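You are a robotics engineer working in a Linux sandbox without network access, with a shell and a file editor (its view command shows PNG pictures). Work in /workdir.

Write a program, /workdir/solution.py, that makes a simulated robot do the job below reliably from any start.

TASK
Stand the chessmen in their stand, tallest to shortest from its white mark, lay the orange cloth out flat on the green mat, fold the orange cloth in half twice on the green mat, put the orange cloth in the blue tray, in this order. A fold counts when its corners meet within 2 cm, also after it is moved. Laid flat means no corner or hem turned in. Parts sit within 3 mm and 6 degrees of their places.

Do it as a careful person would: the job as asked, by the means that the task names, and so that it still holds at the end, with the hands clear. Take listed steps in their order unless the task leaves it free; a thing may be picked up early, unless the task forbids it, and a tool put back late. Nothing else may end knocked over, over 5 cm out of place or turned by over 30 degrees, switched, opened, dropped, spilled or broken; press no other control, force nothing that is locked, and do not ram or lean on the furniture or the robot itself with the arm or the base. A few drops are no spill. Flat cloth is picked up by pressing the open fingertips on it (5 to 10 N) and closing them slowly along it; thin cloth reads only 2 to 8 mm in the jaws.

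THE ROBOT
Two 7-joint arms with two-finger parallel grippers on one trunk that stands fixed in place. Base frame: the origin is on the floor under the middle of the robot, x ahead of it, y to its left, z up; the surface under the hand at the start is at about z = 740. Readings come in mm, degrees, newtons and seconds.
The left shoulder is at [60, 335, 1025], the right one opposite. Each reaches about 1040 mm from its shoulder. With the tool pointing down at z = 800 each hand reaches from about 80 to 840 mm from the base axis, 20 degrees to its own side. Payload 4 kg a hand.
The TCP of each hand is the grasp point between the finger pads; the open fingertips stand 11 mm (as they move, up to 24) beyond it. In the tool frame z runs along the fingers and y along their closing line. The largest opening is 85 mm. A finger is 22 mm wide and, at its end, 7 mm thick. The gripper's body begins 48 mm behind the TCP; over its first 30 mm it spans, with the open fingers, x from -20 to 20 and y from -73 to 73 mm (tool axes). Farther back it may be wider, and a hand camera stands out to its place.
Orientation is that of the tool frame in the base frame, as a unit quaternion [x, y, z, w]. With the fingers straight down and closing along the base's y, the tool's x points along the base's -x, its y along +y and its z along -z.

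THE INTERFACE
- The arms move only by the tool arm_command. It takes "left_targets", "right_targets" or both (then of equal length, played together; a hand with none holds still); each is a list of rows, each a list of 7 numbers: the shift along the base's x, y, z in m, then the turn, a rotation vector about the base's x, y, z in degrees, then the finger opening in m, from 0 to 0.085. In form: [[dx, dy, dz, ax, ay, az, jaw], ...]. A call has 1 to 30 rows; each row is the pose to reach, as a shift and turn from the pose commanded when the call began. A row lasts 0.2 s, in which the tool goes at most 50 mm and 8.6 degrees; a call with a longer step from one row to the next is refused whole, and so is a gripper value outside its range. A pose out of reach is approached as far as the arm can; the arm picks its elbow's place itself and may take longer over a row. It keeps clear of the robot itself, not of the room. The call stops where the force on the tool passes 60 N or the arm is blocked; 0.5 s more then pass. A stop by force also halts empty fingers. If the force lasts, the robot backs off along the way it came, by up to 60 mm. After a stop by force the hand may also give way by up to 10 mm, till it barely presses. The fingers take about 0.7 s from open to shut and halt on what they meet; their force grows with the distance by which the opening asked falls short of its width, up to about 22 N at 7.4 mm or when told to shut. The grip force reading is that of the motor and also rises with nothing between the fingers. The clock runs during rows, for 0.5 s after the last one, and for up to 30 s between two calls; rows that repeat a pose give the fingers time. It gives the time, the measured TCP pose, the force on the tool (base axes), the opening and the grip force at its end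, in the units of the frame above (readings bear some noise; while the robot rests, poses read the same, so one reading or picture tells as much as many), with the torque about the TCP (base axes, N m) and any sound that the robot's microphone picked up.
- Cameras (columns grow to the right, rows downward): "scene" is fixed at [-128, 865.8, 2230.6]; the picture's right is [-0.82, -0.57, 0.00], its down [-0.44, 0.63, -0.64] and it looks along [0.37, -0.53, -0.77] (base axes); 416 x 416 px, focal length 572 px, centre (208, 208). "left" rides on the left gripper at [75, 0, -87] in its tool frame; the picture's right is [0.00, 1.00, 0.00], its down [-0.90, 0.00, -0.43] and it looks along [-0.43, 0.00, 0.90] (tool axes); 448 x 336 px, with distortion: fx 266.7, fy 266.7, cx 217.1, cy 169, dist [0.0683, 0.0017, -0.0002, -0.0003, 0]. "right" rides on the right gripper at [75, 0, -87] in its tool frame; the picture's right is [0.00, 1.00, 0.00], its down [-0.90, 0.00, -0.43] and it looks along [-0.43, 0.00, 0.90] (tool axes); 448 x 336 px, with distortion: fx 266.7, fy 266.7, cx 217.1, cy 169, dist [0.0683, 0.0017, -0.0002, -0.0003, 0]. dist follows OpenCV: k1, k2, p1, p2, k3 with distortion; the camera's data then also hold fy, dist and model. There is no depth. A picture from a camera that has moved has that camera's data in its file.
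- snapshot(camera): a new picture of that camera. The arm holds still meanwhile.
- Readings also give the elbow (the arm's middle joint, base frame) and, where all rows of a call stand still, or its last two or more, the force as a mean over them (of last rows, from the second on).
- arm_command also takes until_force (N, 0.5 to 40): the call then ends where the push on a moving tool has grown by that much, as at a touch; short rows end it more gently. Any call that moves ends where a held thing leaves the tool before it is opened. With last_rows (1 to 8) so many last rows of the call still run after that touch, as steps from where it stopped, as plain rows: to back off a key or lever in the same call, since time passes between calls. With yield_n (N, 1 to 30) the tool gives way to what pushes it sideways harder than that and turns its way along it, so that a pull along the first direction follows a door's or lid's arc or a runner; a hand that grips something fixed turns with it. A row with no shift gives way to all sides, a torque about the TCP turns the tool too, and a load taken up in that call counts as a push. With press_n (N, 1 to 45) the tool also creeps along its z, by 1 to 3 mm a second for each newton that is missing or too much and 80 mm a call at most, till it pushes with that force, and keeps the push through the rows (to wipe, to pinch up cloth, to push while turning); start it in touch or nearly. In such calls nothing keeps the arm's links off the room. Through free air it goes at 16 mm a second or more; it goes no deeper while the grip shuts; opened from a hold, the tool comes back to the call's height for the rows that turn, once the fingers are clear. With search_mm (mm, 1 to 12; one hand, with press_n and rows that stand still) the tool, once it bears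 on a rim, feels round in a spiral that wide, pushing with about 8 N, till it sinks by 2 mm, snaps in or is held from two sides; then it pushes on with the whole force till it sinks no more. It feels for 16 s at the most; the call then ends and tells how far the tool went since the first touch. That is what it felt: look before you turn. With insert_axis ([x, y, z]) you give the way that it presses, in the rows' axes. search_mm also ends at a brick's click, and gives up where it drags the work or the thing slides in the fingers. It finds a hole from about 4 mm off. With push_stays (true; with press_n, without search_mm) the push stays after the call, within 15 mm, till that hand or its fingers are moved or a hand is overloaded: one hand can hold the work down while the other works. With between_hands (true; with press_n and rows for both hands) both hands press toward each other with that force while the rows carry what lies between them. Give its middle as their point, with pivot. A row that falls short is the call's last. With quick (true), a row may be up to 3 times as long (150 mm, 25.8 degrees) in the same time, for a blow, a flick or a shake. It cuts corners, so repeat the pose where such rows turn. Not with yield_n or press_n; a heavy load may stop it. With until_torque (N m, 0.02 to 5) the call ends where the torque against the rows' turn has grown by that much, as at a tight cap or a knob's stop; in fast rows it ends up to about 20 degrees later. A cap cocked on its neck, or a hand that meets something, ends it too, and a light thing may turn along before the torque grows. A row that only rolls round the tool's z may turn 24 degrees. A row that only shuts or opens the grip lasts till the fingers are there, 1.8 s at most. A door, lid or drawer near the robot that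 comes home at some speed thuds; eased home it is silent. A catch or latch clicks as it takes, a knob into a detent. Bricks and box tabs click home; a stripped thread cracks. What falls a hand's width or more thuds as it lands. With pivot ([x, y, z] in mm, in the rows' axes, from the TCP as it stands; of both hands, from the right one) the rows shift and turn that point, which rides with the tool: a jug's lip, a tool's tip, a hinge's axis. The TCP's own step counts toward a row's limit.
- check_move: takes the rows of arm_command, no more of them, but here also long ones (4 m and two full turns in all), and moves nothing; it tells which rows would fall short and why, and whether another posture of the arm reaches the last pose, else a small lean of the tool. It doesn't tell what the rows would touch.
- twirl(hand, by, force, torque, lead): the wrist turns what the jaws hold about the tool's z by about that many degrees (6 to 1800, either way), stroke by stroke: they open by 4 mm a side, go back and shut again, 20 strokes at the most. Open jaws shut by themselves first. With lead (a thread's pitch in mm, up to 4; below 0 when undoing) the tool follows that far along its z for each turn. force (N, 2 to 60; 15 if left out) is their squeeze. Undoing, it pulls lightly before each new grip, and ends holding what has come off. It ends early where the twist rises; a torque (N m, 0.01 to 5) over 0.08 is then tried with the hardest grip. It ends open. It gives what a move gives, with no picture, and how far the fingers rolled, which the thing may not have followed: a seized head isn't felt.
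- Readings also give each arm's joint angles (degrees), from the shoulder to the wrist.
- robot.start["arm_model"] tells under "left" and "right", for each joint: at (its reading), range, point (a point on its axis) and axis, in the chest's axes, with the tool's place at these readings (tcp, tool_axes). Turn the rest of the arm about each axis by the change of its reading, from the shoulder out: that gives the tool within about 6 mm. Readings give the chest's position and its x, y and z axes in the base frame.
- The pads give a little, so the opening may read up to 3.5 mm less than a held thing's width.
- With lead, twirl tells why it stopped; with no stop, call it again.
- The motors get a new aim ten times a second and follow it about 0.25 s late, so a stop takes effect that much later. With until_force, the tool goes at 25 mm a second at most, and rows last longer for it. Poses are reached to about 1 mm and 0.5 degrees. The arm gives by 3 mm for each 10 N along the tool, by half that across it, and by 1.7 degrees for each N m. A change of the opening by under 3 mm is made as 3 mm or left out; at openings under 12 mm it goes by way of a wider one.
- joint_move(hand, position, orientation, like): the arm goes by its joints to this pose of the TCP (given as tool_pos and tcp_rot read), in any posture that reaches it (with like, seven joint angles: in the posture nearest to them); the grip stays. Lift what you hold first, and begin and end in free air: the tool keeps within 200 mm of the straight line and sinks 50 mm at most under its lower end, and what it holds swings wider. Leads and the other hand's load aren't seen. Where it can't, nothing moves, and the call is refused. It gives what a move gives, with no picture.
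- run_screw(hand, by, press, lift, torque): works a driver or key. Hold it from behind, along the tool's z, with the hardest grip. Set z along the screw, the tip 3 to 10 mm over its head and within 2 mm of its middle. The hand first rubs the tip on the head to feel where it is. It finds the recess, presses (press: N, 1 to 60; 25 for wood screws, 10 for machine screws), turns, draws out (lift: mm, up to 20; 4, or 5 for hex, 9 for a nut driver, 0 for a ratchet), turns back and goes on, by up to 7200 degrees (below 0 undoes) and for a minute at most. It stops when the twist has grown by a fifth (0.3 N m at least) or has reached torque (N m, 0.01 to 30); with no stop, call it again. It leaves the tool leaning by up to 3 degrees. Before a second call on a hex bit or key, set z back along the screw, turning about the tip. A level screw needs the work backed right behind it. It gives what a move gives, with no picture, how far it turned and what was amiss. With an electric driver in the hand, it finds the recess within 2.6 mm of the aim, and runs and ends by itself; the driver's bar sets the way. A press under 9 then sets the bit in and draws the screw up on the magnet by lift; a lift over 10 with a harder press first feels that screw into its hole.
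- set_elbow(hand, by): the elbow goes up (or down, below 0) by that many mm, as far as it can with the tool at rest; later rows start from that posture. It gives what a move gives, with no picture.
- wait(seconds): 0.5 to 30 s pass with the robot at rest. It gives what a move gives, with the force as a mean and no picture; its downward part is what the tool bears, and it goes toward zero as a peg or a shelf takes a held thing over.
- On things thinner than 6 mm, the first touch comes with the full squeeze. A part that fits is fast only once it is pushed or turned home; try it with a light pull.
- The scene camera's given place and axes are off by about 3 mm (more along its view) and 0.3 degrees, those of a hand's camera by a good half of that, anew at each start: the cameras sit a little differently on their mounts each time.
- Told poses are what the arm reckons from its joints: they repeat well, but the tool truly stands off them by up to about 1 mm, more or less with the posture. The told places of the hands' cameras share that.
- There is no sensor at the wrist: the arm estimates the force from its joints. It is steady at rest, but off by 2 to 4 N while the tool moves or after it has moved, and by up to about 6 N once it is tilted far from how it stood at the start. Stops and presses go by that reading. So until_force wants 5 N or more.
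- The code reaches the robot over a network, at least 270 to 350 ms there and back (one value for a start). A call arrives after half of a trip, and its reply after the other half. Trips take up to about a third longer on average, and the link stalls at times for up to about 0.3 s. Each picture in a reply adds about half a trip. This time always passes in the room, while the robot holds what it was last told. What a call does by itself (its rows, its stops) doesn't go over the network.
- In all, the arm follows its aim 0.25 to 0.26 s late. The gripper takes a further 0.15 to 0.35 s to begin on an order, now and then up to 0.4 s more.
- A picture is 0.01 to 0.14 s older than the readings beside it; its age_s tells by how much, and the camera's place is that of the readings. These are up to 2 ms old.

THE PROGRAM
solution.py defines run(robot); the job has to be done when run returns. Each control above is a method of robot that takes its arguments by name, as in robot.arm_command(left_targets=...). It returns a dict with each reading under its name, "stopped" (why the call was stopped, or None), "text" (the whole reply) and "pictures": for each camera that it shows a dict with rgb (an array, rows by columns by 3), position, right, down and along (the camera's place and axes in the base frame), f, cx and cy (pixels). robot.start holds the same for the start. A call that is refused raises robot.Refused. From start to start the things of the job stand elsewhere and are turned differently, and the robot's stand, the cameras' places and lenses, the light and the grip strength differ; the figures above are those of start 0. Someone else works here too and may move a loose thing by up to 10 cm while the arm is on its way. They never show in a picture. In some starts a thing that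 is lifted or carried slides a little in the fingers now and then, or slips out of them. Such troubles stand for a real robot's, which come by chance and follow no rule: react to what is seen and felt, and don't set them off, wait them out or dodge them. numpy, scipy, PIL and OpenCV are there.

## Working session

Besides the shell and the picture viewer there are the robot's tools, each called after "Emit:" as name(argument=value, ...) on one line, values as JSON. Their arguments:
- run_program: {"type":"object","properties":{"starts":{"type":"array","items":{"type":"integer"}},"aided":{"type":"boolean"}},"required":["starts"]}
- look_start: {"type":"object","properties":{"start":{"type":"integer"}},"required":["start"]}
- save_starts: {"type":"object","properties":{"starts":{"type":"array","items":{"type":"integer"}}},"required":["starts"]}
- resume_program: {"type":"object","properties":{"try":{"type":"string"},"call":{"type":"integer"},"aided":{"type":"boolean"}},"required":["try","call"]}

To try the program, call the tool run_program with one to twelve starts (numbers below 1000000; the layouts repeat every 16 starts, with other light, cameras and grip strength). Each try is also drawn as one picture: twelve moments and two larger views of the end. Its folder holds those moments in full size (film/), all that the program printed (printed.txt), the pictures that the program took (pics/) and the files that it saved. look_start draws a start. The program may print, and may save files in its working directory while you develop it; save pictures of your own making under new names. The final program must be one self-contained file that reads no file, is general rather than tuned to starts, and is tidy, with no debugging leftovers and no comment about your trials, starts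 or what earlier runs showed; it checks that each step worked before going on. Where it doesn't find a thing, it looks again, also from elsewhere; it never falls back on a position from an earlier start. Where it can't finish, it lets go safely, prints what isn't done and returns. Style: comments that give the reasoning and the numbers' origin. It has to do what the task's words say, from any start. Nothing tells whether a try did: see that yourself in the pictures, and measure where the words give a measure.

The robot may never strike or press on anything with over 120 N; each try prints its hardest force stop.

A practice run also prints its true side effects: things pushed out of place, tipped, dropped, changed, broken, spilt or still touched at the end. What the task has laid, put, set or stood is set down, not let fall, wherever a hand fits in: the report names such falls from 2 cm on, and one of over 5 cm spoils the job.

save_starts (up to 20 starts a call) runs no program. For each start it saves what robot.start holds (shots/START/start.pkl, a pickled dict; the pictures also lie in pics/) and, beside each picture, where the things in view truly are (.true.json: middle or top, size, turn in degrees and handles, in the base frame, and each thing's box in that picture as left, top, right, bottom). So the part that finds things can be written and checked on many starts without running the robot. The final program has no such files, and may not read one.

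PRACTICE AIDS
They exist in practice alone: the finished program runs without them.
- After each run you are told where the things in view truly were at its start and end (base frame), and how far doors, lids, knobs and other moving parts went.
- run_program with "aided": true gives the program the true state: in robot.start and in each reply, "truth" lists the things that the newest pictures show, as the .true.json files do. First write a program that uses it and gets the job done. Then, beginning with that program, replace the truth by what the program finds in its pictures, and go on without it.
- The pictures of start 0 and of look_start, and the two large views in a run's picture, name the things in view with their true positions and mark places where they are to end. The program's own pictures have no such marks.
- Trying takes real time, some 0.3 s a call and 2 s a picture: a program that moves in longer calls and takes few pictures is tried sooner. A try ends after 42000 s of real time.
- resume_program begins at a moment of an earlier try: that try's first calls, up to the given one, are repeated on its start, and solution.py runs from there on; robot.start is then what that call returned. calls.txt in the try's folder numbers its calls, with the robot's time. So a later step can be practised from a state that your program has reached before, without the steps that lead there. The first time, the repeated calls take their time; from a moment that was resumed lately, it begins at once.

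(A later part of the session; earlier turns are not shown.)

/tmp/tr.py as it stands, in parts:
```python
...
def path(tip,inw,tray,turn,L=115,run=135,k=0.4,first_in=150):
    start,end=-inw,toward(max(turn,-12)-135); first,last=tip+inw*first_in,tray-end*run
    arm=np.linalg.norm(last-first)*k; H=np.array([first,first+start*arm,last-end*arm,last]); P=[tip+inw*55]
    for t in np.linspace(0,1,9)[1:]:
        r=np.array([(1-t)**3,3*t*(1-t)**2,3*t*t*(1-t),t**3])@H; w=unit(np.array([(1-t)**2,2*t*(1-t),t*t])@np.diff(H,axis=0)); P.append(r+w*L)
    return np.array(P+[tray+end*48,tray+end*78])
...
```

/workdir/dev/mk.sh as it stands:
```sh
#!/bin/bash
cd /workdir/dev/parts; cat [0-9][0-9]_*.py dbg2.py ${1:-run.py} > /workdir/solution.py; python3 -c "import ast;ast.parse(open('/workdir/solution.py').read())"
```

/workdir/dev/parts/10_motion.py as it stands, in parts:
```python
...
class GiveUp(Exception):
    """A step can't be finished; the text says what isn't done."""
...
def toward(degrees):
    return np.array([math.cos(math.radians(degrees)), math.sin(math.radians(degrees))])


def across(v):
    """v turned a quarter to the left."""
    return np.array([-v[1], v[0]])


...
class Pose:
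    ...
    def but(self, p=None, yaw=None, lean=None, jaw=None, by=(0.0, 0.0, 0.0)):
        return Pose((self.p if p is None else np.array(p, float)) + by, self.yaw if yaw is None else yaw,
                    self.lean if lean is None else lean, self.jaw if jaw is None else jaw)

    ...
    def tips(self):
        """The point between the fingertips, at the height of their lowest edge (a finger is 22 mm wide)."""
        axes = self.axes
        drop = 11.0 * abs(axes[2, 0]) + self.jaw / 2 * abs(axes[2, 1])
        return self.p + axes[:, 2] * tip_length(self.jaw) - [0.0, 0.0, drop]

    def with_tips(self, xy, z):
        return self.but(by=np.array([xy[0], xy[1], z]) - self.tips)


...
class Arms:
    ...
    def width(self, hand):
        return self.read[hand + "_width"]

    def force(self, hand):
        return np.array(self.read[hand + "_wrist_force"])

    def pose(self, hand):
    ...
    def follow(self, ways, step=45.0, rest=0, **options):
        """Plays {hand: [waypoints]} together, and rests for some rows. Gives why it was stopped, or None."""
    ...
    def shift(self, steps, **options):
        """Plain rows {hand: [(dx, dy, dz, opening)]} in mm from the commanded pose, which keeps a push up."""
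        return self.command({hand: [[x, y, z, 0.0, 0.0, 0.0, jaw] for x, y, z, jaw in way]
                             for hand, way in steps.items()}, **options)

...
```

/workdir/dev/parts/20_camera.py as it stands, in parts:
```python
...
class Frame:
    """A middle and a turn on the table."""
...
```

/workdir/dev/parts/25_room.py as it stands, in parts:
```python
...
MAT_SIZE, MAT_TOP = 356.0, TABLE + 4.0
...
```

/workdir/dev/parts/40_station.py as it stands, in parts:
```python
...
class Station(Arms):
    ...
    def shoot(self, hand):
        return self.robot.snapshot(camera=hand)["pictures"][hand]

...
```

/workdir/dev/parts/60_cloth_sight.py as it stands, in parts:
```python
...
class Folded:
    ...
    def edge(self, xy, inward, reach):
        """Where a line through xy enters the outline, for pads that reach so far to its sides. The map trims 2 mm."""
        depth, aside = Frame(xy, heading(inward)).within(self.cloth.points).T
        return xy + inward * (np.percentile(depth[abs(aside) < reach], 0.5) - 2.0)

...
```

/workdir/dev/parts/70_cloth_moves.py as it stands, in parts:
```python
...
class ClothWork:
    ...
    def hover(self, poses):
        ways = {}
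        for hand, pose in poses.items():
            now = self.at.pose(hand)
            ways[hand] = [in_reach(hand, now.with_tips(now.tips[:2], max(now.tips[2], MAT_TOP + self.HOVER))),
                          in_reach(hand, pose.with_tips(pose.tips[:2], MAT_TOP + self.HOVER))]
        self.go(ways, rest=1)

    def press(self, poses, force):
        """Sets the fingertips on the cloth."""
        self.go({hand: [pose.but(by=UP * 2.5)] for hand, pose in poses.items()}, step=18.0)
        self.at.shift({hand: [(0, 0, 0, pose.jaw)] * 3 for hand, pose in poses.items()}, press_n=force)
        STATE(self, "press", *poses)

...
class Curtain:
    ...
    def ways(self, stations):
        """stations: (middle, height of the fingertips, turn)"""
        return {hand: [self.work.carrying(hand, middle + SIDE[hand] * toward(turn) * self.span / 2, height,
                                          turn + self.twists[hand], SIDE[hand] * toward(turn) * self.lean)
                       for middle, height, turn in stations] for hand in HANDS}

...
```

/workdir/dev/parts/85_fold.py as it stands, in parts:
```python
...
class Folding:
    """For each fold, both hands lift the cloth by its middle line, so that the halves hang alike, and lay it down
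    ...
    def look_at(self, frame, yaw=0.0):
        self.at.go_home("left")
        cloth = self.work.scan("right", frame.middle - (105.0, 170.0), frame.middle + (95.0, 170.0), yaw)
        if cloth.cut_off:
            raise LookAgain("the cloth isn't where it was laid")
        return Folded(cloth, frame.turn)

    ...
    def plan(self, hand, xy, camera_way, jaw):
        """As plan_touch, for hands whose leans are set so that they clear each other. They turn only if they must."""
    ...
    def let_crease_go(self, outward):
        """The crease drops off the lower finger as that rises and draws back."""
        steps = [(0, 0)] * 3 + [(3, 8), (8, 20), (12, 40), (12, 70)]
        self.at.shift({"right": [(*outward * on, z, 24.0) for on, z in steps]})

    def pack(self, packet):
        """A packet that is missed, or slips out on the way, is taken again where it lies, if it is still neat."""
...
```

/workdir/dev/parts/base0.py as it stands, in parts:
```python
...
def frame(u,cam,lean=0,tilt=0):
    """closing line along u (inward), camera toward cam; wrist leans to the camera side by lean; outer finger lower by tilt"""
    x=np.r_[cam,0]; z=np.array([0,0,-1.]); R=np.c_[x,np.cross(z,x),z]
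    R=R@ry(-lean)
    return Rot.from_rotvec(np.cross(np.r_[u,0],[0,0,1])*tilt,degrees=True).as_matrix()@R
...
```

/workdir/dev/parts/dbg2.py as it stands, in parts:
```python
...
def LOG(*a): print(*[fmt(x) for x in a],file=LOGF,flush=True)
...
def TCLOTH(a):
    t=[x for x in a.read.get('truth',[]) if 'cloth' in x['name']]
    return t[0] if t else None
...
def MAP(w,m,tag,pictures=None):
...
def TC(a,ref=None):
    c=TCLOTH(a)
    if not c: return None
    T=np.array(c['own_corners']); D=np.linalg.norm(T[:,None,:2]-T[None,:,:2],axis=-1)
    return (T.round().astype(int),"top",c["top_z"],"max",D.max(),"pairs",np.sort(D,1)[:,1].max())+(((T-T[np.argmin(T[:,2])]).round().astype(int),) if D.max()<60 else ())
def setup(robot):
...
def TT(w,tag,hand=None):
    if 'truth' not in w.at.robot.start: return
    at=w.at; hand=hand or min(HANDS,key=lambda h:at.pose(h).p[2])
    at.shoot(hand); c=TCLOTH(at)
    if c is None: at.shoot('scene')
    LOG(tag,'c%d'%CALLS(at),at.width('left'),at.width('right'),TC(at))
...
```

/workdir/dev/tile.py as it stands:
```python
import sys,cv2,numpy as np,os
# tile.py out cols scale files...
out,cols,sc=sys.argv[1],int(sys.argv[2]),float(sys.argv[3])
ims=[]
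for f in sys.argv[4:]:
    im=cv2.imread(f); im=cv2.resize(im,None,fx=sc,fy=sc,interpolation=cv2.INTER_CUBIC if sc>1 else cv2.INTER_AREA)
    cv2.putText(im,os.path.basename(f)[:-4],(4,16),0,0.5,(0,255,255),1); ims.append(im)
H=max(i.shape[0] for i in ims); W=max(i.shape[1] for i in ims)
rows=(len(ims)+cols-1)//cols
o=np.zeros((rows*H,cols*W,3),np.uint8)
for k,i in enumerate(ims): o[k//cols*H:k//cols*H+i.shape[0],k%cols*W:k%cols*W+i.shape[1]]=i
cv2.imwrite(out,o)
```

```bash
cd /workdir && for s in 160 161 162 163 164 165 167 168 169 171; do echo "== $s"; grep -A14 "^tray" runs/130_start$s/log.txt | grep "^tray\|^bite\|go t\|^plan\|^MAP" | cut -c1-95 | awk '/go t/{n++; if(n>=5&&n<=6) printf "%s %s %s %s %s %s | ",$4,$5,$6,$7,$8,$NF; next} /^tray/{n=0; printf "\n%s ",$0; next} /^MAP/{printf "M%s ",$2; next} {printf "%s ",$0}'; echo; done
```

```text
== 160

tray [483.5 -404. ] 3.40 plan right [439.3 -122.5] 0.00 bite [439.3 -122.5] 743.55 55.00 [475 -254 827] y-177 l40 w5.6 | [488 -474 780] y-177 l25 w5.9 | M13 
== 161

tray [491.5 -478.5] 6.60 plan right [489.4 -173.7] 0.00 bite [489.4 -173.7] 744.60 55.00 [474 -330 827] y-173 l40 w5.2 | [499 -549 780] y-173 l25 w3.7 | M13 
== 162

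tray [433. -338.5] 4.20 plan right [441.2 -93.9] 0.00 bite [441.2 -93.9] 743.46 55.00 [422 -188 828] y-176 l40 w3.9 | [438 -408 780] y-176 l25 w3.9 | M10 
== 163

tray [412. -267.] -14.00 plan right [387. -64.3] 0.00 bite [387. -64.3] 744.83 45.00 [449 -119 827] y-194 l40 w2.4 | [396 -333 781] y-194 l25 w3.1 | M9 
tray [412.5 -267. ] -14.00 plan right [389.3 -71. ] 0.00 bite [389.3 -71. ] 743.91 45.00 [448 -121 827] y-194 l40 w3.1 | [396 -334 782] y-194 l26 w3.6 | M24 
== 164

tray [464.5 -361. ] 13.00 plan right [437.9 -96.2] 0.00 bite [437.9 -96.2] 744.54 55.00 [431 -215 827] y-167 l40 w3.2 | [480 -430 780] y-167 l25 w2.8 | M9 
== 165

tray [444.5 -308.5] 12.80 plan right [442. -96.] 0.00 bite [442. -96.] 742.72 50.00 [411 -159 827] y-167 l40 w2.4 | [460 -373 780] y-167 l25 w2.9 | M9 
tray [421. -278.5] 12.00 plan right [441.7 -93.4] 0.00 bite [441.7 -93.4] 742.84 45.00 [387 -126 827] y-168 l40 w1.7 | [433 -342 780] y-167 l25 w1.9 | M39 
tray [390.5 -261. ] 0.20 plan right [443.9 -99. ] 0.00 bite [443.9 -99. ] 742.75 40.00 [390 -107 826] y-180 l40 w8.4 | [390 -328 780] y-180 l25 w8.4 | M50 
== 167

tray [447.5 -377.5] -2.60 plan right [437.1 -123.2] 0.00 bite [437.1 -123.2] 744.12 55.00 [454 -229 827] y-182 l40 w2.4 | [444 -449 780] y-182 l25 w2.8 | M10 
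== 168

tray [438.5 -329. ] 7.80 plan right [440.5 -96.7] 0.00 bite [440.5 -96.7] 745.21 55.00 [418 -180 827] y-172 l40 w2.1 | [448 -396 782] y-172 l25 w3.6 | M13 
== 169

tray [436. -261.] 5.40 plan right [439.5 -69. ] 0.00 bite [439.5 -69. ] 744.93 45.00 [422 -108 827] y-175 l40 w4.0 | [443 -329 779] y-174 l25 w4.0 | M13 
== 171

tray [511. -361.] 4.00 plan right [488.4 -96.9] 0.00 bite [488.4 -96.9] 743.34 55.00 [499 -206 827] y-176 l40 w12.4 | [514 -426 780] y-176 l25 w12.4 | M9 
tray [511. -361.] 3.80 plan right [490.5 -100.3] 0.00 bite [490.5 -100.3] 743.43 55.00 [500 -208 827] y-176 l40 w3.2 | [514 -428 780] y-176 l25 w3.2 | M23 
```

```bash
cd /workdir && r=runs/130_start; python3 dev/tile.py dev/v.png 6 0.8 ${r}163/map_008* ${r}163/map_009*.jpg ${r}165/map_008*.jpg ${r}165/map_009*.jpg ${r}165/map_038*.jpg ${r}165/map_039*.jpg ${r}168/map_012*.jpg ${r}168/map_013*.jpg ${r}171/map_008*.jpg ${r}171/map_009*.jpg ${r}165/map_049*.jpg ${r}165/map_050*.jpg 2>&1 | tail -1; ls ${r}163 | head -40 | tr '\n' ' '
```

```text
calls.txt film film.png log.txt map_001_scan.jpg map_001_scan.pkl map_002_close.jpg map_003_scan.jpg map_003_scan.pkl map_004_scan.jpg map_004_scan.pkl map_005_scan.jpg map_005_scan.pkl map_006_scan.jpg map_006_scan.pkl map_007_scan.jpg map_007_scan.pkl map_008_scan.jpg map_008_scan.pkl map_009_scan.jpg map_009_scan.pkl map_010_scan.jpg map_010_scan.pkl map_011_scan.jpg map_011_scan.pkl map_012_close.jpg map_013_scan.jpg map_013_scan.pkl map_014_close.jpg map_015_scan.jpg map_015_scan.pkl map_016_scan.jpg map_016_scan.pkl map_017_scan.jpg map_017_scan.pkl map_018_scan.jpg map_018_scan.pkl map_019_scan.jpg map_019_scan.pkl map_020_scan.jpg 
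```

```bash
cd /workdir && r=runs/130_start; python3 dev/tile.py dev/v.png 4 0.9 ${r}163/map_008*.jpg ${r}163/map_009*.jpg ${r}165/map_008*.jpg ${r}165/map_009*.jpg ${r}165/map_038*.jpg ${r}165/map_039*.jpg ${r}168/map_012*.jpg ${r}168/map_013*.jpg ${r}171/map_008*.jpg ${r}171/map_009*.jpg ${r}165/map_049*.jpg ${r}165/map_050*.jpg
```

```text
(no output)
```

View /workdir/dev/v.png

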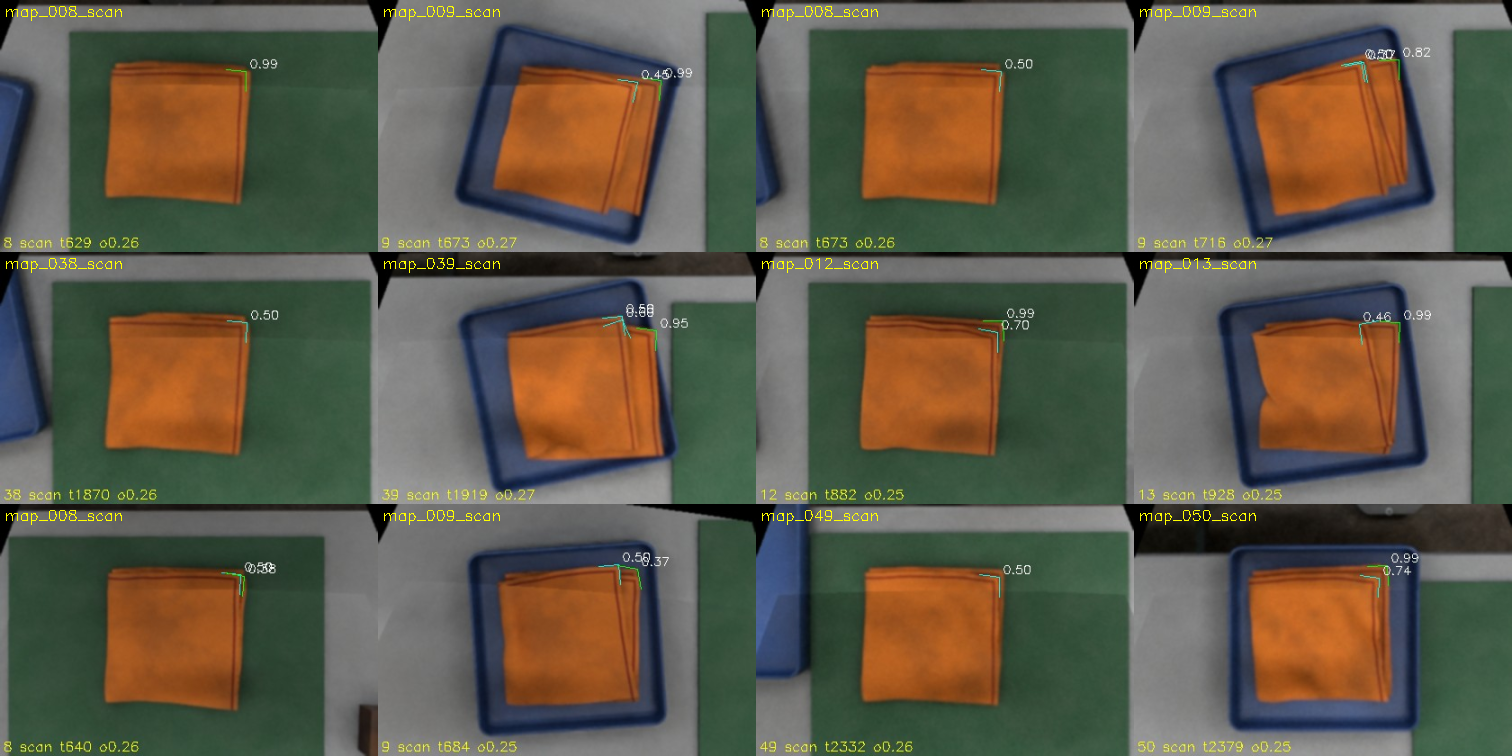

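```bash
cd /workdir && cat > dev/packat.sh <<'E'
#!/bin/bash
# call number of the look that precedes each tow
for d in "$@"; do echo -n "$d: "; for t in $(grep -B12 "^tray" $d/log.txt | grep "^MAP" | awk '{print substr($4,2)}'); do awk -v t=$t '$2<=t+0.6 && $4=="snapshot"{n=$1} END{printf "%s(t%s) ",n,t}' $d/calls.txt; done; echo; done
E
bash dev/packat.sh runs/130_start1{60,61,62,63,64,65,67,68,69,71}; cat dev/ph.py | head -30; cat dev/at.py; cat > dev/parts/r6.py <<'E'
def run(robot):
    at,w=setup(robot); f=Folding(w); T=np.array(TCLOTH(at)['centre'][:2])
    packet=f.look_at(Frame(T,0.0)); TT(w,'PACKET','right')
    _go=w.go
    def go(ways,**o):
        _go(ways,**o)
        if at.pose('right').tips[2]<760 and at.jaw['right']>0: SHOT(w,'go')
    w.go=go
    _tow=f.tow
    def tow(*a): SHOT(w,'bitten'); _tow(*a)
    f.tow=tow
    _c=w.carry
    def carry(ways,**o):
        for p in ways['right']: _c({'right':[p]},**o); SHOT(w,'carry')
    w.carry=carry
    try: f.pack(packet); print('DONE')
    except LookAgain as why: print(why); LOG('FAILED',why)
NS=[0]
def SHOT(w,tag):
    at=w.at; NS[0]+=1
    cv2.imwrite('s%02d_%s.jpg'%(NS[0],tag),at.shoot('right')['rgb'][...,::-1]); 
    if TCLOTH(at) is None: at.shoot('scene')
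    LOG('SHOT',NS[0],tag,at.pose('right').tips,at.width('right'),TC(at))
Folding.GAP=60.0
E
bash dev/mk.sh r6.py
```

```text
runs/130_start160: 335(t701) 
runs/130_start161: 361(t792) 
runs/130_start162: 330(t690) 
runs/130_start163: 302(t629) 563(t1290) 
runs/130_start164: 345(t686) 
runs/130_start165: 316(t673) 847(t1870) 1038(t2332) 
runs/130_start167: 301(t636) 
runs/130_start168: 402(t882) 
runs/130_start169: 450(t940) 
runs/130_start171: 304(t640) 543(t1236) 
import sys,re,numpy as np
# ph.py rundirs : fold 2 by phases; corners as L1 (top) L2 L3 L4 (bottom), relative to the inner pair's mean
def C(l):
    return np.array(re.findall(r'-?\d+',l[l.index('[[['):l.index(' top')]),float).reshape(4,3)
for d in sys.argv[1:]:
    L=open(d+'/log.txt').read().split('\n'); order=None; out=[]; g=[]; stage=0
    for l in L:
        if l.startswith('MAP') and ' scan ' in l and '| [[[' in l: last=np.array(re.findall(r'-?\d+',l.split('| ')[-1])[:12],float).reshape(4,3)
        if l.startswith('FLAT'):
            order=[np.argmax(last@[a,b,0]) for a,b in((-1,1),(1,1),(1,-1),(-1,-1))]; stage=0; g=[]; out.append('\n  odd%d'%(order[0]%2))
        if l.startswith('HALF') and order is None:
            T=C(l); o=np.argsort(-T[:,1]); a,b=o[:2],o[2:]; a=a[np.argsort(-T[a,2])]; b=b[np.argsort(T[b,2])]; order=[*a,*b]
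        if l.startswith('PACKET') and order is None:
            T=C(l); o=np.argsort(-T[:,2],kind='stable'); order=list(o); stage=1; R=T[o][:,:2]-T[o][1:3,:2].mean(0); out.append('P %d,%d %d,%d'%(*R[0],*R[3]))
        if l.startswith('GAPS'): g.append('%.0f'%np.mean([float(x) for x in re.findall(r'-?[\d.]+',l)[:4]]))
        m=re.match(r'(UP|DOWN3|DOWN|LET GO3|LET GO|PINCHED H|PINCHED C|PINCHED B|PINCHED3|STAGE3) c\d+ (\S+) (\S+) ',l)
        if not m or order is None or '[[[' not in l: continue
        t=m.group(1); T=C(l)[order]; top=float(re.search(r'top (\S+)',l).group(1))-745
        if t=='PINCHED H': stage=1; out.append('g%s H%.1f dy%+.0f%+.0f'%(','.join(g),float(m.group(2)),T[0,1]-T[1,1],T[2,1]-T[3,1]))
        elif not stage: continue
        elif t=='PINCHED C': out.append('C%.1f'%float(m.group(3)))
        elif t=='PINCHED B': out.append('R%.1f dy%+.0f%+.0f'%(float(m.group(2)),T[0,1]-T[1,1],T[2,1]-T[3,1]))
        elif t=='UP': out.append('UP dz '+' '.join('%.0f'%v for v in T[:,2]-T[1:3,2].mean()))
        elif t in('DOWN','LET GO','PINCHED3','STAGE3','DOWN3','LET GO3'):
            R=T[:,:2]-T[1:3,:2].mean(0); out.append('%s %d,%d %d,%d%s'%({'DOWN':'D','LET GO':'G','PINCHED3':'B%.1f/%.1f'%(float(m.group(2)),float(m.group(3))),'STAGE3':'S','DOWN3':'D3','LET GO3':'G3'}[t],*R[0],*R[3],' t%.0f'%top if 'GO' in t else ''))
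    print(d[5:],' | '.join(out))
import sys,re,glob,os; sys.path.insert(0,'/workdir/dev')
from lib import *
# at.py TAG[,TAG] nth cols scale rundirs : the pictures taken with those log lines
tags=sys.argv[1].split(','); nth=[int(x) for x in sys.argv[2].split(',')]; ims=[]
for d in sys.argv[5:]:
    calls=[l.split() for l in open(d+'/calls.txt')]; snaps=[float(c[1]) for c in calls if c[3]=='snapshot']
    pics=sorted(glob.glob(d+'/pics/*.png')); pics=[p for p in pics if not os.path.basename(p).startswith('000')]
    pics=pics[-len(snaps):] if len(pics)>len(snaps) else pics; snaps=snaps[-len(pics):]
    for tag,n in zip(tags,nth):
        l=[l for l in open(d+'/log.txt') if l.startswith(tag+' c')]
        if not -len(l)<=n<len(l): continue
        l=l[n]; t=int(re.search(r' c(\d+)',l).group(1))
        k=int(np.argmin(abs(np.array(snaps)-t-0.3))); im=cv2.imread(pics[k])[...,::-1].astype(np.float32)*1.3
        im=np.ascontiguousarray(cv2.resize(im,None,fx=float(sys.argv[4]),fy=float(sys.argv[4]),interpolation=cv2.INTER_CUBIC)); cv2.putText(im,d[-3:]+' '+tag,(3,15),0,0.55,(255,255,0),1); ims.append(im)
save('dev/v.png',tile(ims,int(sys.argv[3])))
```

Emit:
resume_program(try="runs/130_start165", call=316, aided=true)

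```text
start 165: the program ran to its end; ended at 802 s after 84 calls; force stops 0; side effects: none; picture: runs/131_start165/film.png
truly, at the start (base frame, mm): walnut display stand middle [575.0, 412.0, 750.0], turned 126.0 degrees; brass king middle [404.0, 340.0, 780.0], turned -64.0 degrees; brass queen middle [375.0, 219.0, 775.0], turned -119.0 degrees; brass bishop middle [447.0, 363.0, 770.0], turned 130.0 degrees; brass rook middle [355.0, 346.0, 765.0], turned -19.0 degrees; brass pawn middle [415.0, 408.0, 761.0], turned -140.0 degrees; brass pawn middle [352.0, 430.0, 761.0], turned 103.0 degrees; orange cloth middle [680.0, -332.0, 759.0], its own corners [[620.0, -261.0, 742.0], [585.0, -353.0, 752.0], [784.0, -364.0, 741.0], [721.0, -239.0, 741.0]], 33% lying open; green mat top [512.0, 20.0, 744.0], turned 90.0 degrees; blue tray top [443.0, -307.0, 744.0], turned 103.0 degrees; chessmen leaflet middle [786.0, 320.0, 873.0], turned -90.0 degrees; blue tray middle [443.0, -307.0, 752.0], turned -77.0 degrees
truly, at the end (base frame, mm): walnut display stand middle [574.0, 413.0, 750.0], turned 126.0 degrees; brass king middle [635.0, 328.0, 792.0], turned 26.0 degrees; brass queen middle [611.0, 362.0, 787.0], turned -76.0 degrees; brass bishop middle [587.0, 396.0, 782.0], turned 178.0 degrees; brass rook middle [562.0, 430.0, 777.0], turned 29.0 degrees; brass pawn middle [513.0, 499.0, 773.0], turned -92.0 degrees; brass pawn middle [537.0, 464.0, 773.0], turned 150.0 degrees; orange cloth middle [444.0, -304.0, 750.0], its own corners [[357.0, -257.0, 747.0], [368.0, -263.0, 749.0], [365.0, -266.0, 749.0], [361.0, -231.0, 749.0]], 28% lying open; green mat top [512.0, 20.0, 744.0], turned 90.0 degrees; blue tray top [443.0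, -307.0, 744.0], turned 103.0 degrees; blue tray middle [443.0, -307.0, 752.0], turned -77.0 degrees
Looking again: the fingers didn't get under the folded cloth.
the cloth doesn't lie neatly folded
```

Emit:
resume_program(try="runs/130_start168", call=402, aided=true)

```text
start 168: the program ran to its end; ended at 945 s after 47 calls; force stops 0; side effects: none; picture: runs/132_start168/film.png
truly, at the start (base frame, mm): walnut display stand middle [565.0, 350.0, 750.0], turned -91.0 degrees; brass king middle [379.0, 285.0, 780.0], turned -96.0 degrees; brass queen middle [363.0, 244.0, 775.0], turned -61.0 degrees; brass bishop middle [420.0, 310.0, 770.0], turned 111.0 degrees; brass rook middle [359.0, 373.0, 765.0], turned 63.0 degrees; brass pawn middle [475.0, 353.0, 761.0], turned 70.0 degrees; brass pawn middle [467.0, 489.0, 761.0], turned 53.0 degrees; orange cloth middle [697.0, -311.0, 758.0], its own corners [[626.0, -257.0, 741.0], [607.0, -344.0, 754.0], [799.0, -300.0, 741.0], [676.0, -232.0, 744.0]], 28% lying open; green mat top [512.0, 20.0, 744.0], turned 90.0 degrees; blue tray top [438.0, -330.0, 744.0], turned 98.0 degrees; chessmen leaflet middle [786.0, 320.0, 873.0], turned -90.0 degrees; blue tray middle [438.0, -330.0, 752.0], turned -82.0 degrees
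truly, at the end (base frame, mm): walnut display stand middle [566.0, 350.0, 750.0], turned -91.0 degrees; brass king middle [569.0, 456.0, 792.0], turned 99.0 degrees; brass queen middle [568.0, 414.0, 787.0], turned -50.0 degrees; brass bishop middle [566.0, 372.0, 782.0], turned 124.0 degrees; brass rook middle [566.0, 330.0, 777.0], turned 71.0 degrees; brass pawn middle [564.0, 288.0, 773.0], turned 78.0 degrees; brass pawn middle [563.0, 246.0, 773.0], turned 57.0 degrees; orange cloth middle [436.0, -323.0, 748.0], its own corners [[359.0, -259.0, 747.0], [361.0, -262.0, 746.0], [360.0, -267.0, 745.0], [369.0, -266.0, 768.0]], 27% lying open; green mat top [512.0, 20.0, 744.0], turned 90.0 degrees; blue tray top [438.0, -330.0, 744.0], turned 98.0 degrees; blue tray middle [438.0, -330.0, 752.0], turned -82.0 degrees
DONE
```

```bash
cd /workdir; grep -h "^SHOT\|^PACKET\|^bite\|^JUDGE\|^LOOK" runs/131_start165/log.txt runs/132_start168/log.txt | sed 's/top.*max/max/; s/pairs.*//' | cut -c1-150; python3 dev/tile.py dev/v.png 5 0.75 runs/131_start165/s*.jpg
```

```text
PACKET c681 21.60 85.20 [[[371 54 747] [380 58 748] [378 55 749] [374 53 745]] max 9.85 
SHOT 1 go [442.7 -89.6 749.6] 37.90 [[[371 54 747] [380 58 748] [378 55 749] [374 53 745]] max 9.85 
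bite [442. -96.] 744.62 50.00
SHOT 2 go [442.4 -76. 748.4] 37.90 [[[371 54 747] [380 58 748] [378 55 749] [374 53 745]] max 9.85 
SHOT 3 go [443.2 -64.1 750.4] 37.90 [[[371 55 747] [380 59 748] [378 56 749] [375 54 745]] max 9.85 
LOOK AGAIN the fingers didn't get under the folded cloth
JUDGE [9.12] [153.6 151.5] -2.97 [[[371 55 747] [380 59 748] [376 51 750] [375 54 745]] max 9.85 
SHOT 4 go [441.2 -87.9 749.9] 38.40 [[[371 55 747] [380 59 748] [376 51 750] [375 54 745]] max 9.85 
bite [441. -94.2] 743.42 55.00
SHOT 5 go [442.6 -73.6 746.8] 38.40 [[[371 55 747] [380 59 748] [376 51 750] [375 54 745]] max 9.85 
SHOT 6 go [442.5 -64. 749.6] 38.40 [[[371 56 747] [380 60 748] [376 52 750] [375 55 745]] max 9.85 
SHOT 7 bitten [442.2 -63. 765.2] 2.40 [[[370 59 747] [379 62 748] [376 55 750] [373 59 745]] max 9.49 
SHOT 8 carry [442.4 -60.1 782.4] 1.90 [[[371 59 747] [380 62 748] [376 55 750] [374 59 745]] max 9.49 
SHOT 9 carry [442.6 -54.3 809.5] 1.90 [[[371 53 747] [381 54 748] [377 48 750] [374 53 745]] max 10.05 
SHOT 10 carry [405.5 -145.4 808.7] 1.90 [[[324 -47 747] [332 -48 749] [328 -54 750] [327 -47 745]] max 8.06 
SHOT 11 carry [430.8 -252.9 813.9] 1.90 [[[339 -159 746] [347 -161 748] [343 -167 748] [341 -157 745]] max 10.20 
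SHOT 12 carry [442.5 -303. 811.6] 1.90 [[[350 -231 761] [358 -232 762] [355 -234 762] [352 -229 762]] max 8.06 
SHOT 13 carry [450. -336.2 785.8] 1.90 [[[353 -235 751] [362 -236 752] [360 -240 752] [355 -229 748]] max 12.08 
SHOT 14 carry [456.9 -365.4 758.7] 2.90 [[[357 -257 747] [368 -263 749] [365 -266 749] [361 -230 749]] max 36.22 
JUDGE [39.25] [156.3 163.9] 12.36 [[[357 -257 747] [368 -263 749] [365 -266 749] [361 -231 749]] max 35.23 
JUDGE [37.79] [152.9 163.6] 12.76 [[[357 -257 747] [368 -263 749] [365 -266 749] [361 -231 749]] max 35.23 
PACKET c889 22.40 85.30 [[[376 59 747] [378 58 746] [375 54 745] [385 47 768]] max 15.00 
SHOT 1 go [441. -89.9 750.1] 38.00 [[[376 59 747] [378 58 746] [375 54 745] [385 47 768]] max 15.00 
bite [440.7 -96.6] 744.52 55.00
SHOT 2 go [442.2 -76.5 748.5] 38.00 [[[376 59 747] [378 58 746] [375 54 745] [385 47 768]] max 15.00 
SHOT 3 go [442.4 -66.2 751.1] 38.00 [[[376 59 747] [378 58 746] [375 54 745] [385 48 768]] max 14.21 
SHOT 4 bitten [442.5 -65.3 765.9] 3.10 [[[376 61 747] [378 59 746] [375 54 745] [385 50 768]] max 14.21 
SHOT 5 carry [443.5 -62.2 783.8] 3.10 [[[376 61 747] [378 59 746] [375 54 745] [384 50 767]] max 13.60 
SHOT 6 carry [441.8 -57.3 809.1] 2.90 [[[376 61 747] [378 58 746] [375 54 745] [384 51 767]] max 12.81 
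SHOT 7 carry [416.2 -166.1 808.4] 2.90 [[[345 -51 747] [347 -54 746] [344 -58 745] [353 -60 766]] max 12.04 
SHOT 8 carry [430.7 -273.7 813.5] 2.90 [[[348 -167 743] [350 -170 741] [348 -176 741] [356 -171 759]] max 9.43 
SHOT 9 carry [437.8 -326.8 812.6] 2.90 [[[357 -240 769] [358 -244 764] [355 -244 753] [369 -253 783]] max 17.69 
SHOT 10 carry [442.3 -358.4 786.1] 2.90 [[[357 -244 758] [359 -244 749] [357 -250 747] [368 -252 775]] max 13.60 
SHOT 11 carry [445.9 -389.3 758.6] 3.10 [[[360 -259 747] [361 -262 746] [360 -267 745] [369 -266 769]] max 11.40 
JUDGE [12.56] [147.9 152.1] 6.44 [[[359 -259 747] [361 -262 746] [360 -267 745] [369 -266 768]] max 12.21 
```

View /workdir/dev/v.png

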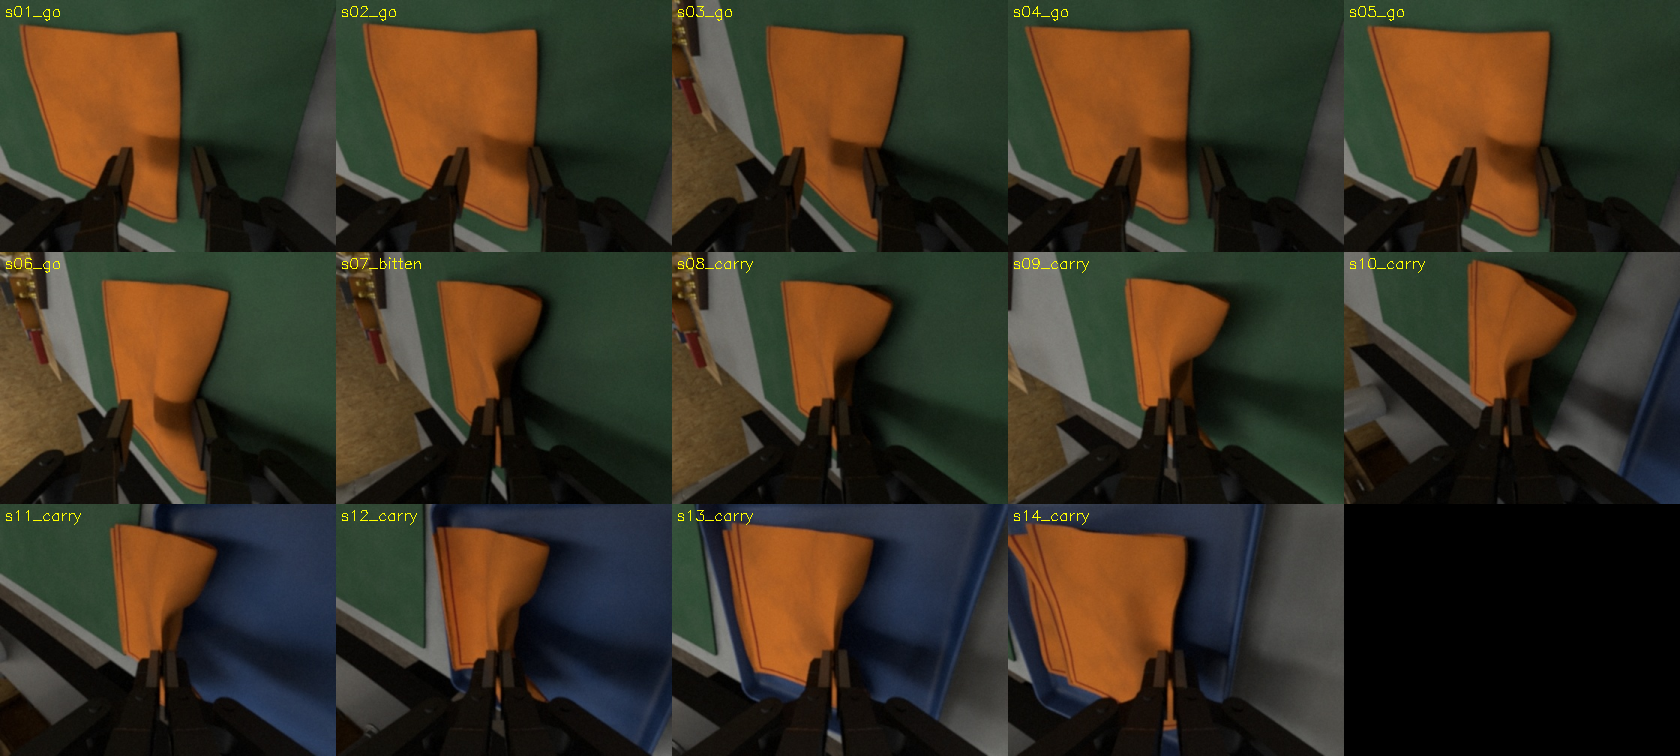

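```bash
cd /workdir && cat > dev/crop.py <<'E'
import sys,cv2,numpy as np,os
# crop.py x0,y0,x1,y1 cols scale gain files
x0,y0,x1,y1=map(int,sys.argv[1].split(',')); cols,sc,g=int(sys.argv[2]),float(sys.argv[3]),float(sys.argv[4]); ims=[]
for f in sys.argv[5:]:
    im=cv2.imread(f)[y0:y1,x0:x1].astype(np.float32); im=np.clip(255*(im/255*g)**0.7,0,255).astype(np.uint8)
    im=cv2.resize(im,None,fx=sc,fy=sc,interpolation=cv2.INTER_CUBIC); cv2.putText(im,os.path.basename(f)[:-4],(4,14),0,0.5,(0,255,255),1); ims.append(im)
while len(ims)%cols: ims.append(ims[0]*0)
cv2.imwrite('dev/v.png',np.vstack([np.hstack(ims[i:i+cols]) for i in range(0,len(ims),cols)]))
E
python3 dev/crop.py 140,130,320,300 5 1.7 1.5 runs/131_start165/s0[2-3]*.jpg runs/131_start165/s0[5-7]*.jpg runs/132_start168/s0[1-5]*.jpg
```

```text
(no output)
```

View /workdir/dev/v.png

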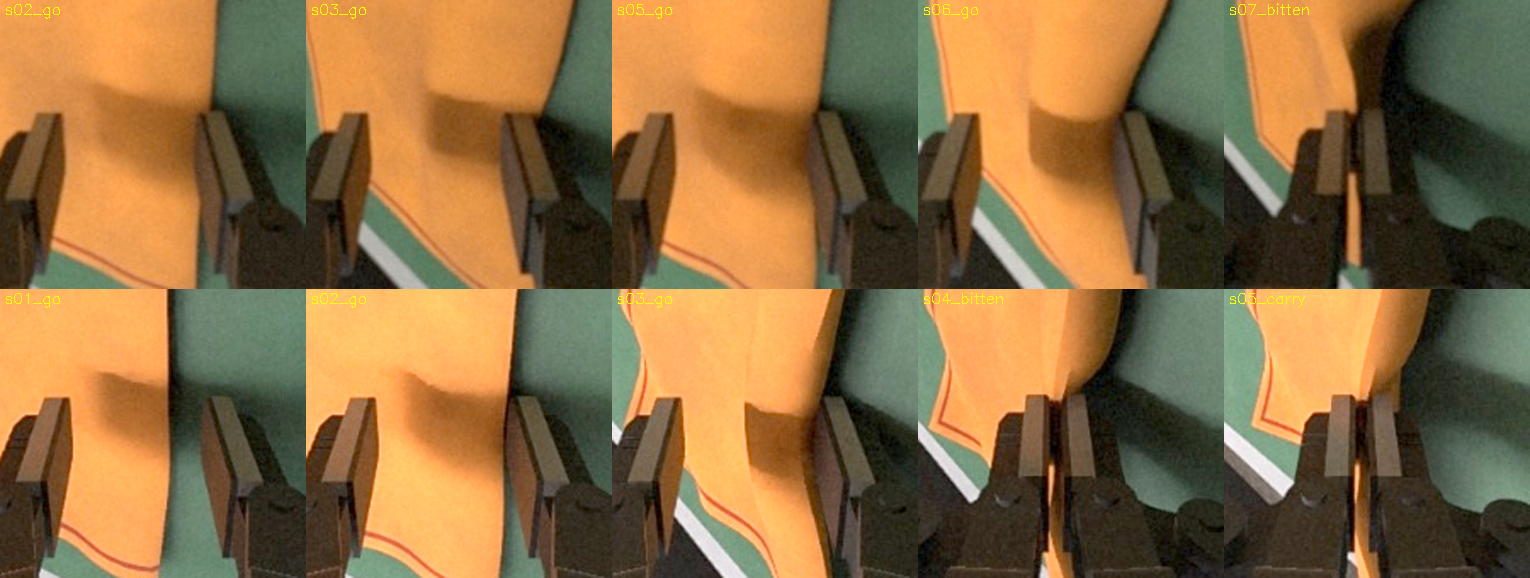

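```bash
cd /workdir && cat > dev/parts/e.py <<'E'
NS=[0]
def SHOT(w,tag):
    at=w.at; NS[0]+=1
    cv2.imwrite('s%02d_%s.jpg'%(NS[0],tag),at.shoot('right')['rgb'][...,::-1]); 
    if TCLOTH(at) is None: at.shoot('scene')
    LOG('SHOT',NS[0],tag,at.pose('right').tips,at.width('right'),TC(at))
def bite2(self,packet,name,path,jaw=38.0,step=8.0):
    work, at, way = self.work, self.at, toward(packet.frame.turn)
    inward = across(way); edge = packet.edge(packet.frame.middle, inward, 25.0)
    upright = self.plan("right", edge, way, jaw)
    def ramp_at(depth, aside, lean, floor):
        out, up = toward(lean)
        return upright.but(lean=-inward * lean).with_tips(edge + way*aside + inward * (jaw / 2 * out + depth), floor + 7.0 * up)
    start=ramp_at(*path[0],MAT_TOP)
    work.hover({"right": start}); work.press({"right": start}, 5.0)
    floor = MAT_TOP + at.pose("right").tips[2] - start.tips[2]
    LOG('bite',name,edge,floor)
    work.go({"right":[ramp_at(*p,floor+0.5*(p[2]>35)) for p in path]},step=step,rest=1)
    SHOT(work,name+'_in')
    at.shift({"right": [(0, 0, 0, jaw) for jaw in (26.0, 14.0, 0.0, 0.0, 0.0)]})
    SHOT(work,name+'_shut')
    now=at.pose('right')
    work.at.follow({'right':[now.with_tips(now.tips[:2]-inward*14,MAT_TOP+18)]},step=6,rest=1)
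    self.let_crease_go(-inward)
def zig(d0,d1,n,amp,l0,l1): return [(d0+(d1-d0)*i/n,amp*(-1)**i*(i<n),l0+(l1-l0)*min(1,2.0*i/n)) for i in range(n+1)]
V=[('zig30-55',[(-10,0,30)]+zig(-2,20,12,6,30,55),38,14),
   ('slice30-55',[(-10,-40,30),(-1,-40,30),(4,-20,30),(8,-5,55),(20,25,55),(20,0,55)],38,8),
   ('zig55',[(-10,0,55)]+zig(-2,20,12,6,55,55),38,14),
   ('zig45',[(-10,0,45)]+zig(-2,20,12,6,45,45),38,14),
   ('zig20-55',[(-10,0,20)]+zig(-2,4,4,6,20,30)+zig(4,20,10,6,35,55),38,14),
   ('old',[(-10,0,30),(4,0,30),(8,0,55),(20,0,55)],38,6)]
def run(robot):
    at,w=setup(robot); f=Folding(w)
    for name,path,jaw,step in V:
        T=np.array(TCLOTH(at)['centre'][:2]); packet=f.look_at(Frame(T,0.0)); TT(w,'PACKET','right')
        try: bite2(f,packet,name,path,jaw,step)
        except LookAgain as why: LOG('FAILED',why)
        at.shoot('scene')
E
bash dev/mk.sh e.py
```

```text
(no output)
```

Emit:
resume_program(try="runs/130_start165", call=316, aided=true)

```text
start 165: the program ran to its end; ended at 885 s after 110 calls; force stops 0; side effects: none; picture: runs/133_start165/film.png
truly, at the start (base frame, mm): walnut display stand middle [575.0, 412.0, 750.0], turned 126.0 degrees; brass king middle [404.0, 340.0, 780.0], turned -64.0 degrees; brass queen middle [375.0, 219.0, 775.0], turned -119.0 degrees; brass bishop middle [447.0, 363.0, 770.0], turned 130.0 degrees; brass rook middle [355.0, 346.0, 765.0], turned -19.0 degrees; brass pawn middle [415.0, 408.0, 761.0], turned -140.0 degrees; brass pawn middle [352.0, 430.0, 761.0], turned 103.0 degrees; orange cloth middle [680.0, -332.0, 759.0], its own corners [[620.0, -261.0, 742.0], [585.0, -353.0, 752.0], [784.0, -364.0, 741.0], [721.0, -239.0, 741.0]], 33% lying open; green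 mat top [512.0, 20.0, 744.0], turned 90.0 degrees; blue tray top [443.0, -307.0, 744.0], turned 103.0 degrees; chessmen leaflet middle [786.0, 320.0, 873.0], turned -90.0 degrees; blue tray middle [443.0, -307.0, 752.0], turned -77.0 degrees
truly, at the end (base frame, mm): walnut display stand middle [574.0, 413.0, 750.0], turned 126.0 degrees; brass king middle [635.0, 328.0, 792.0], turned 26.0 degrees; brass queen middle [611.0, 362.0, 787.0], turned -76.0 degrees; brass bishop middle [587.0, 396.0, 782.0], turned 178.0 degrees; brass rook middle [562.0, 430.0, 777.0], turned 29.0 degrees; brass pawn middle [513.0, 499.0, 773.0], turned -92.0 degrees; brass pawn middle [537.0, 464.0, 773.0], turned 150.0 degrees; orange cloth middle [450.0, -32.0, 749.0], its own corners [[365.0, 26.0, 747.0], [379.0, 31.0, 748.0], [374.0, 16.0, 750.0], [367.0, 23.0, 745.0]], 27% lying open; green mat top [512.0, 20.0, 744.0], turned 90.0 degrees; blue tray top [443.0, -310.0, 744.0], turned 102.0 degrees; blue tray middle [443.0, -310.0, 752.0], turned -78.0 degrees
```

```bash
cd /workdir; d=$(ls -d runs/*/ | tail -1); grep -h "^SHOT\|^PACKET\|^bite\|^JUDGE\|^LOOK\|^FAIL" $d/log.txt | sed 's/top.*max/max/; s/pairs.*//' | cut -c1-150; python3 dev/crop.py 120,100,340,300 6 1.2 1.5 $d/s*_in.jpg $d/s*_shut.jpg
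```

```text
PACKET c681 21.60 85.20 [[[371 54 747] [380 58 748] [378 55 749] [374 53 745]] max 9.85 
bite zig30-55 [441.9 -96.3] 743.43
SHOT 1 zig30-55_in [443.3 -65.4 750.2] 37.90 [[[372 58 747] [381 62 748] [379 59 749] [375 57 745]] max 9.85 
SHOT 2 zig30-55_shut [443.5 -64.5 764.8] 0.00 [[[372 58 747] [381 62 748] [379 60 749] [375 57 745]] max 9.85 
PACKET c714 21.60 85.20 [[[372 58 747] [381 62 748] [378 58 750] [375 57 745]] max 9.85 
bite slice30-55 [440.3 -91. ] 744.19
SHOT 3 slice30-55_in [442.3 -59.9 750.9] 38.40 [[[371 62 747] [379 66 748] [377 63 749] [374 61 745]] max 8.94 
SHOT 4 slice30-55_shut [442.7 -58.9 765.7] 0.00 [[[371 62 747] [379 67 748] [377 64 749] [374 62 745]] max 9.43 
PACKET c749 21.60 85.20 [[[371 62 747] [379 66 748] [377 64 749] [374 62 745]] max 8.94 
bite zig55 [447.5 -82. ] 743.63
SHOT 5 zig55_in [447.4 -50.8 749.9] 37.90 [[[369 62 747] [377 66 748] [376 63 749] [373 62 745]] max 8.94 
SHOT 6 zig55_shut [447.3 -49.9 764.8] 2.90 [[[368 64 747] [377 69 748] [375 64 749] [371 63 745]] max 10.30 
PACKET c785 21.60 85.20 [[[365 56 747] [373 61 748] [369 50 750] [367 53 745]] max 11.70 
bite zig45 [458.8 -83.5] 742.98
SHOT 7 zig45_in [455. -50.3 748. ] 37.90 [[[365 56 747] [373 61 748] [369 50 750] [367 53 745]] max 11.70 
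SHOT 8 zig45_shut [455.2 -49.5 760.6] 3.10 [[[365 55 747] [375 60 748] [371 47 750] [367 52 745]] max 13.60 
PACKET c818 21.60 85.20 [[[364 42 747] [376 47 748] [371 33 750] [367 39 745]] max 14.87 
bite zig20-55 [467.4 -91.1] 743.04
SHOT 9 zig20-55_in [461.5 -61.2 749.2] 37.90 [[[364 42 747] [376 47 748] [371 33 750] [367 39 745]] max 14.87 
SHOT 10 zig20-55_shut [462.1 -59.6 762.9] 3.10 [[[364 43 747] [377 47 748] [372 33 750] [367 39 745]] max 14.87 
PACKET c853 21.60 85.20 [[[366 33 747] [380 38 748] [375 23 750] [369 30 745]] max 15.81 
bite old [470.7 -102.4] 742.74
SHOT 11 old_in [467.6 -73.6 749.2] 38.40 [[[366 33 747] [380 38 748] [375 23 750] [369 30 745]] max 15.81 
SHOT 12 old_shut [466.1 -70.5 762.5] 3.10 [[[364 35 747] [377 40 748] [372 26 750] [366 32 745]] max 14.87 
```

View /workdir/dev/v.png

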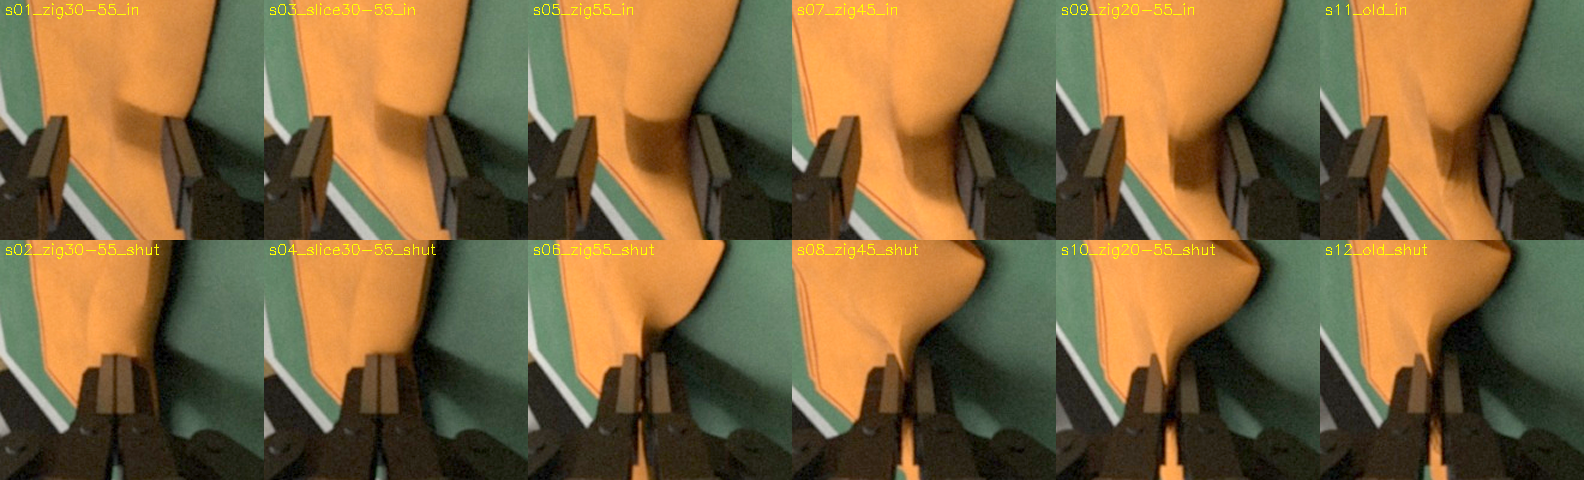

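```bash
cd /workdir && cat > dev/parts/e.py <<'E'
NS=[0]
def SHOT(w,tag):
    at=w.at; NS[0]+=1
    cv2.imwrite('s%02d_%s.jpg'%(NS[0],tag),at.shoot('right')['rgb'][...,::-1]); 
    if TCLOTH(at) is None: at.shoot('scene')
    LOG('SHOT',NS[0],tag,at.pose('right').tips,at.force('right')[2],at.width('right'),TC(at))
def bite2(self,packet):
    work, at, way, jaw = self.work, self.at, toward(packet.frame.turn), JAW
    inward = across(way); edge = packet.edge(packet.frame.middle, inward, 11.0)
    upright = self.plan("right", edge, way, jaw)
    def ramp_at(depth, aside, lean, floor):
        out, up = toward(lean)
        return upright.but(lean=-inward * lean).with_tips(edge + way*aside + inward * (jaw / 2 * out + depth), floor + 7.0 * up)
    start=ramp_at(-12,0,30,MAT_TOP)
    work.hover({"right": start}); work.press({"right": start}, 5.0)
    floor = MAT_TOP + at.pose("right").tips[2] - start.tips[2]
    LOG('bite',edge,floor)
    for k,(path,step) in enumerate(PATHS):
        work.go({"right":[ramp_at(*p,floor+0.5*(p[2]>35)) for p in path]},step=step,rest=1); SHOT(work,'p%d'%k)
    at.shift({"right": [(0, 0, 0, jaw) for jaw in (26.0, 14.0, 0.0, 0.0, 0.0)]})
    SHOT(work,'shut')
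    if at.width('right')<1.5: raise GiveUp('miss')
def zig(d0,d1,n,amp,l0,l1): return [(d0+(d1-d0)*i/n,amp*(-1)**i*(i<n),l0+(l1-l0)*min(1,2.0*i/n)) for i in range(n+1)]
JAW=38.0
PATHS=[([(-4,0,30),(-4,0,11)],6),([(4,0,11)],2),([(5,0,30)],3),([(7,0,50),(16,0,50)],5)]
def run(robot):
    at,w=setup(robot); f=Folding(w); Folding.bite=bite2; Folding.GAP=60
    T=np.array(TCLOTH(at)['centre'][:2]); packet=f.look_at(Frame(T,0.0)); TT(w,'PACKET','right')
    try: f.pack(packet)
    except Exception as why: LOG('FAILED',why)
E
cat > dev/sh.sh <<'E'
#!/bin/bash
cd /workdir; for d in $(ls -d runs/*/ | tail -${1:-1}); do echo $d; grep -h "^SHOT\|^PACKET\|^bite\|^JUDGE\|^LOOK\|^FAIL\|^STAGE3\|^DOWN3\|^IN TRAY" $d/log.txt | sed 's/top.*max/max/; s/pairs.*//' | cut -c1-150; F="$F $d/s*.jpg"; done; python3 dev/crop.py 120,100,340,300 ${2:-5} 1.3 1.5 $F
E
bash dev/mk.sh e.py
```

```text
(no output)
```

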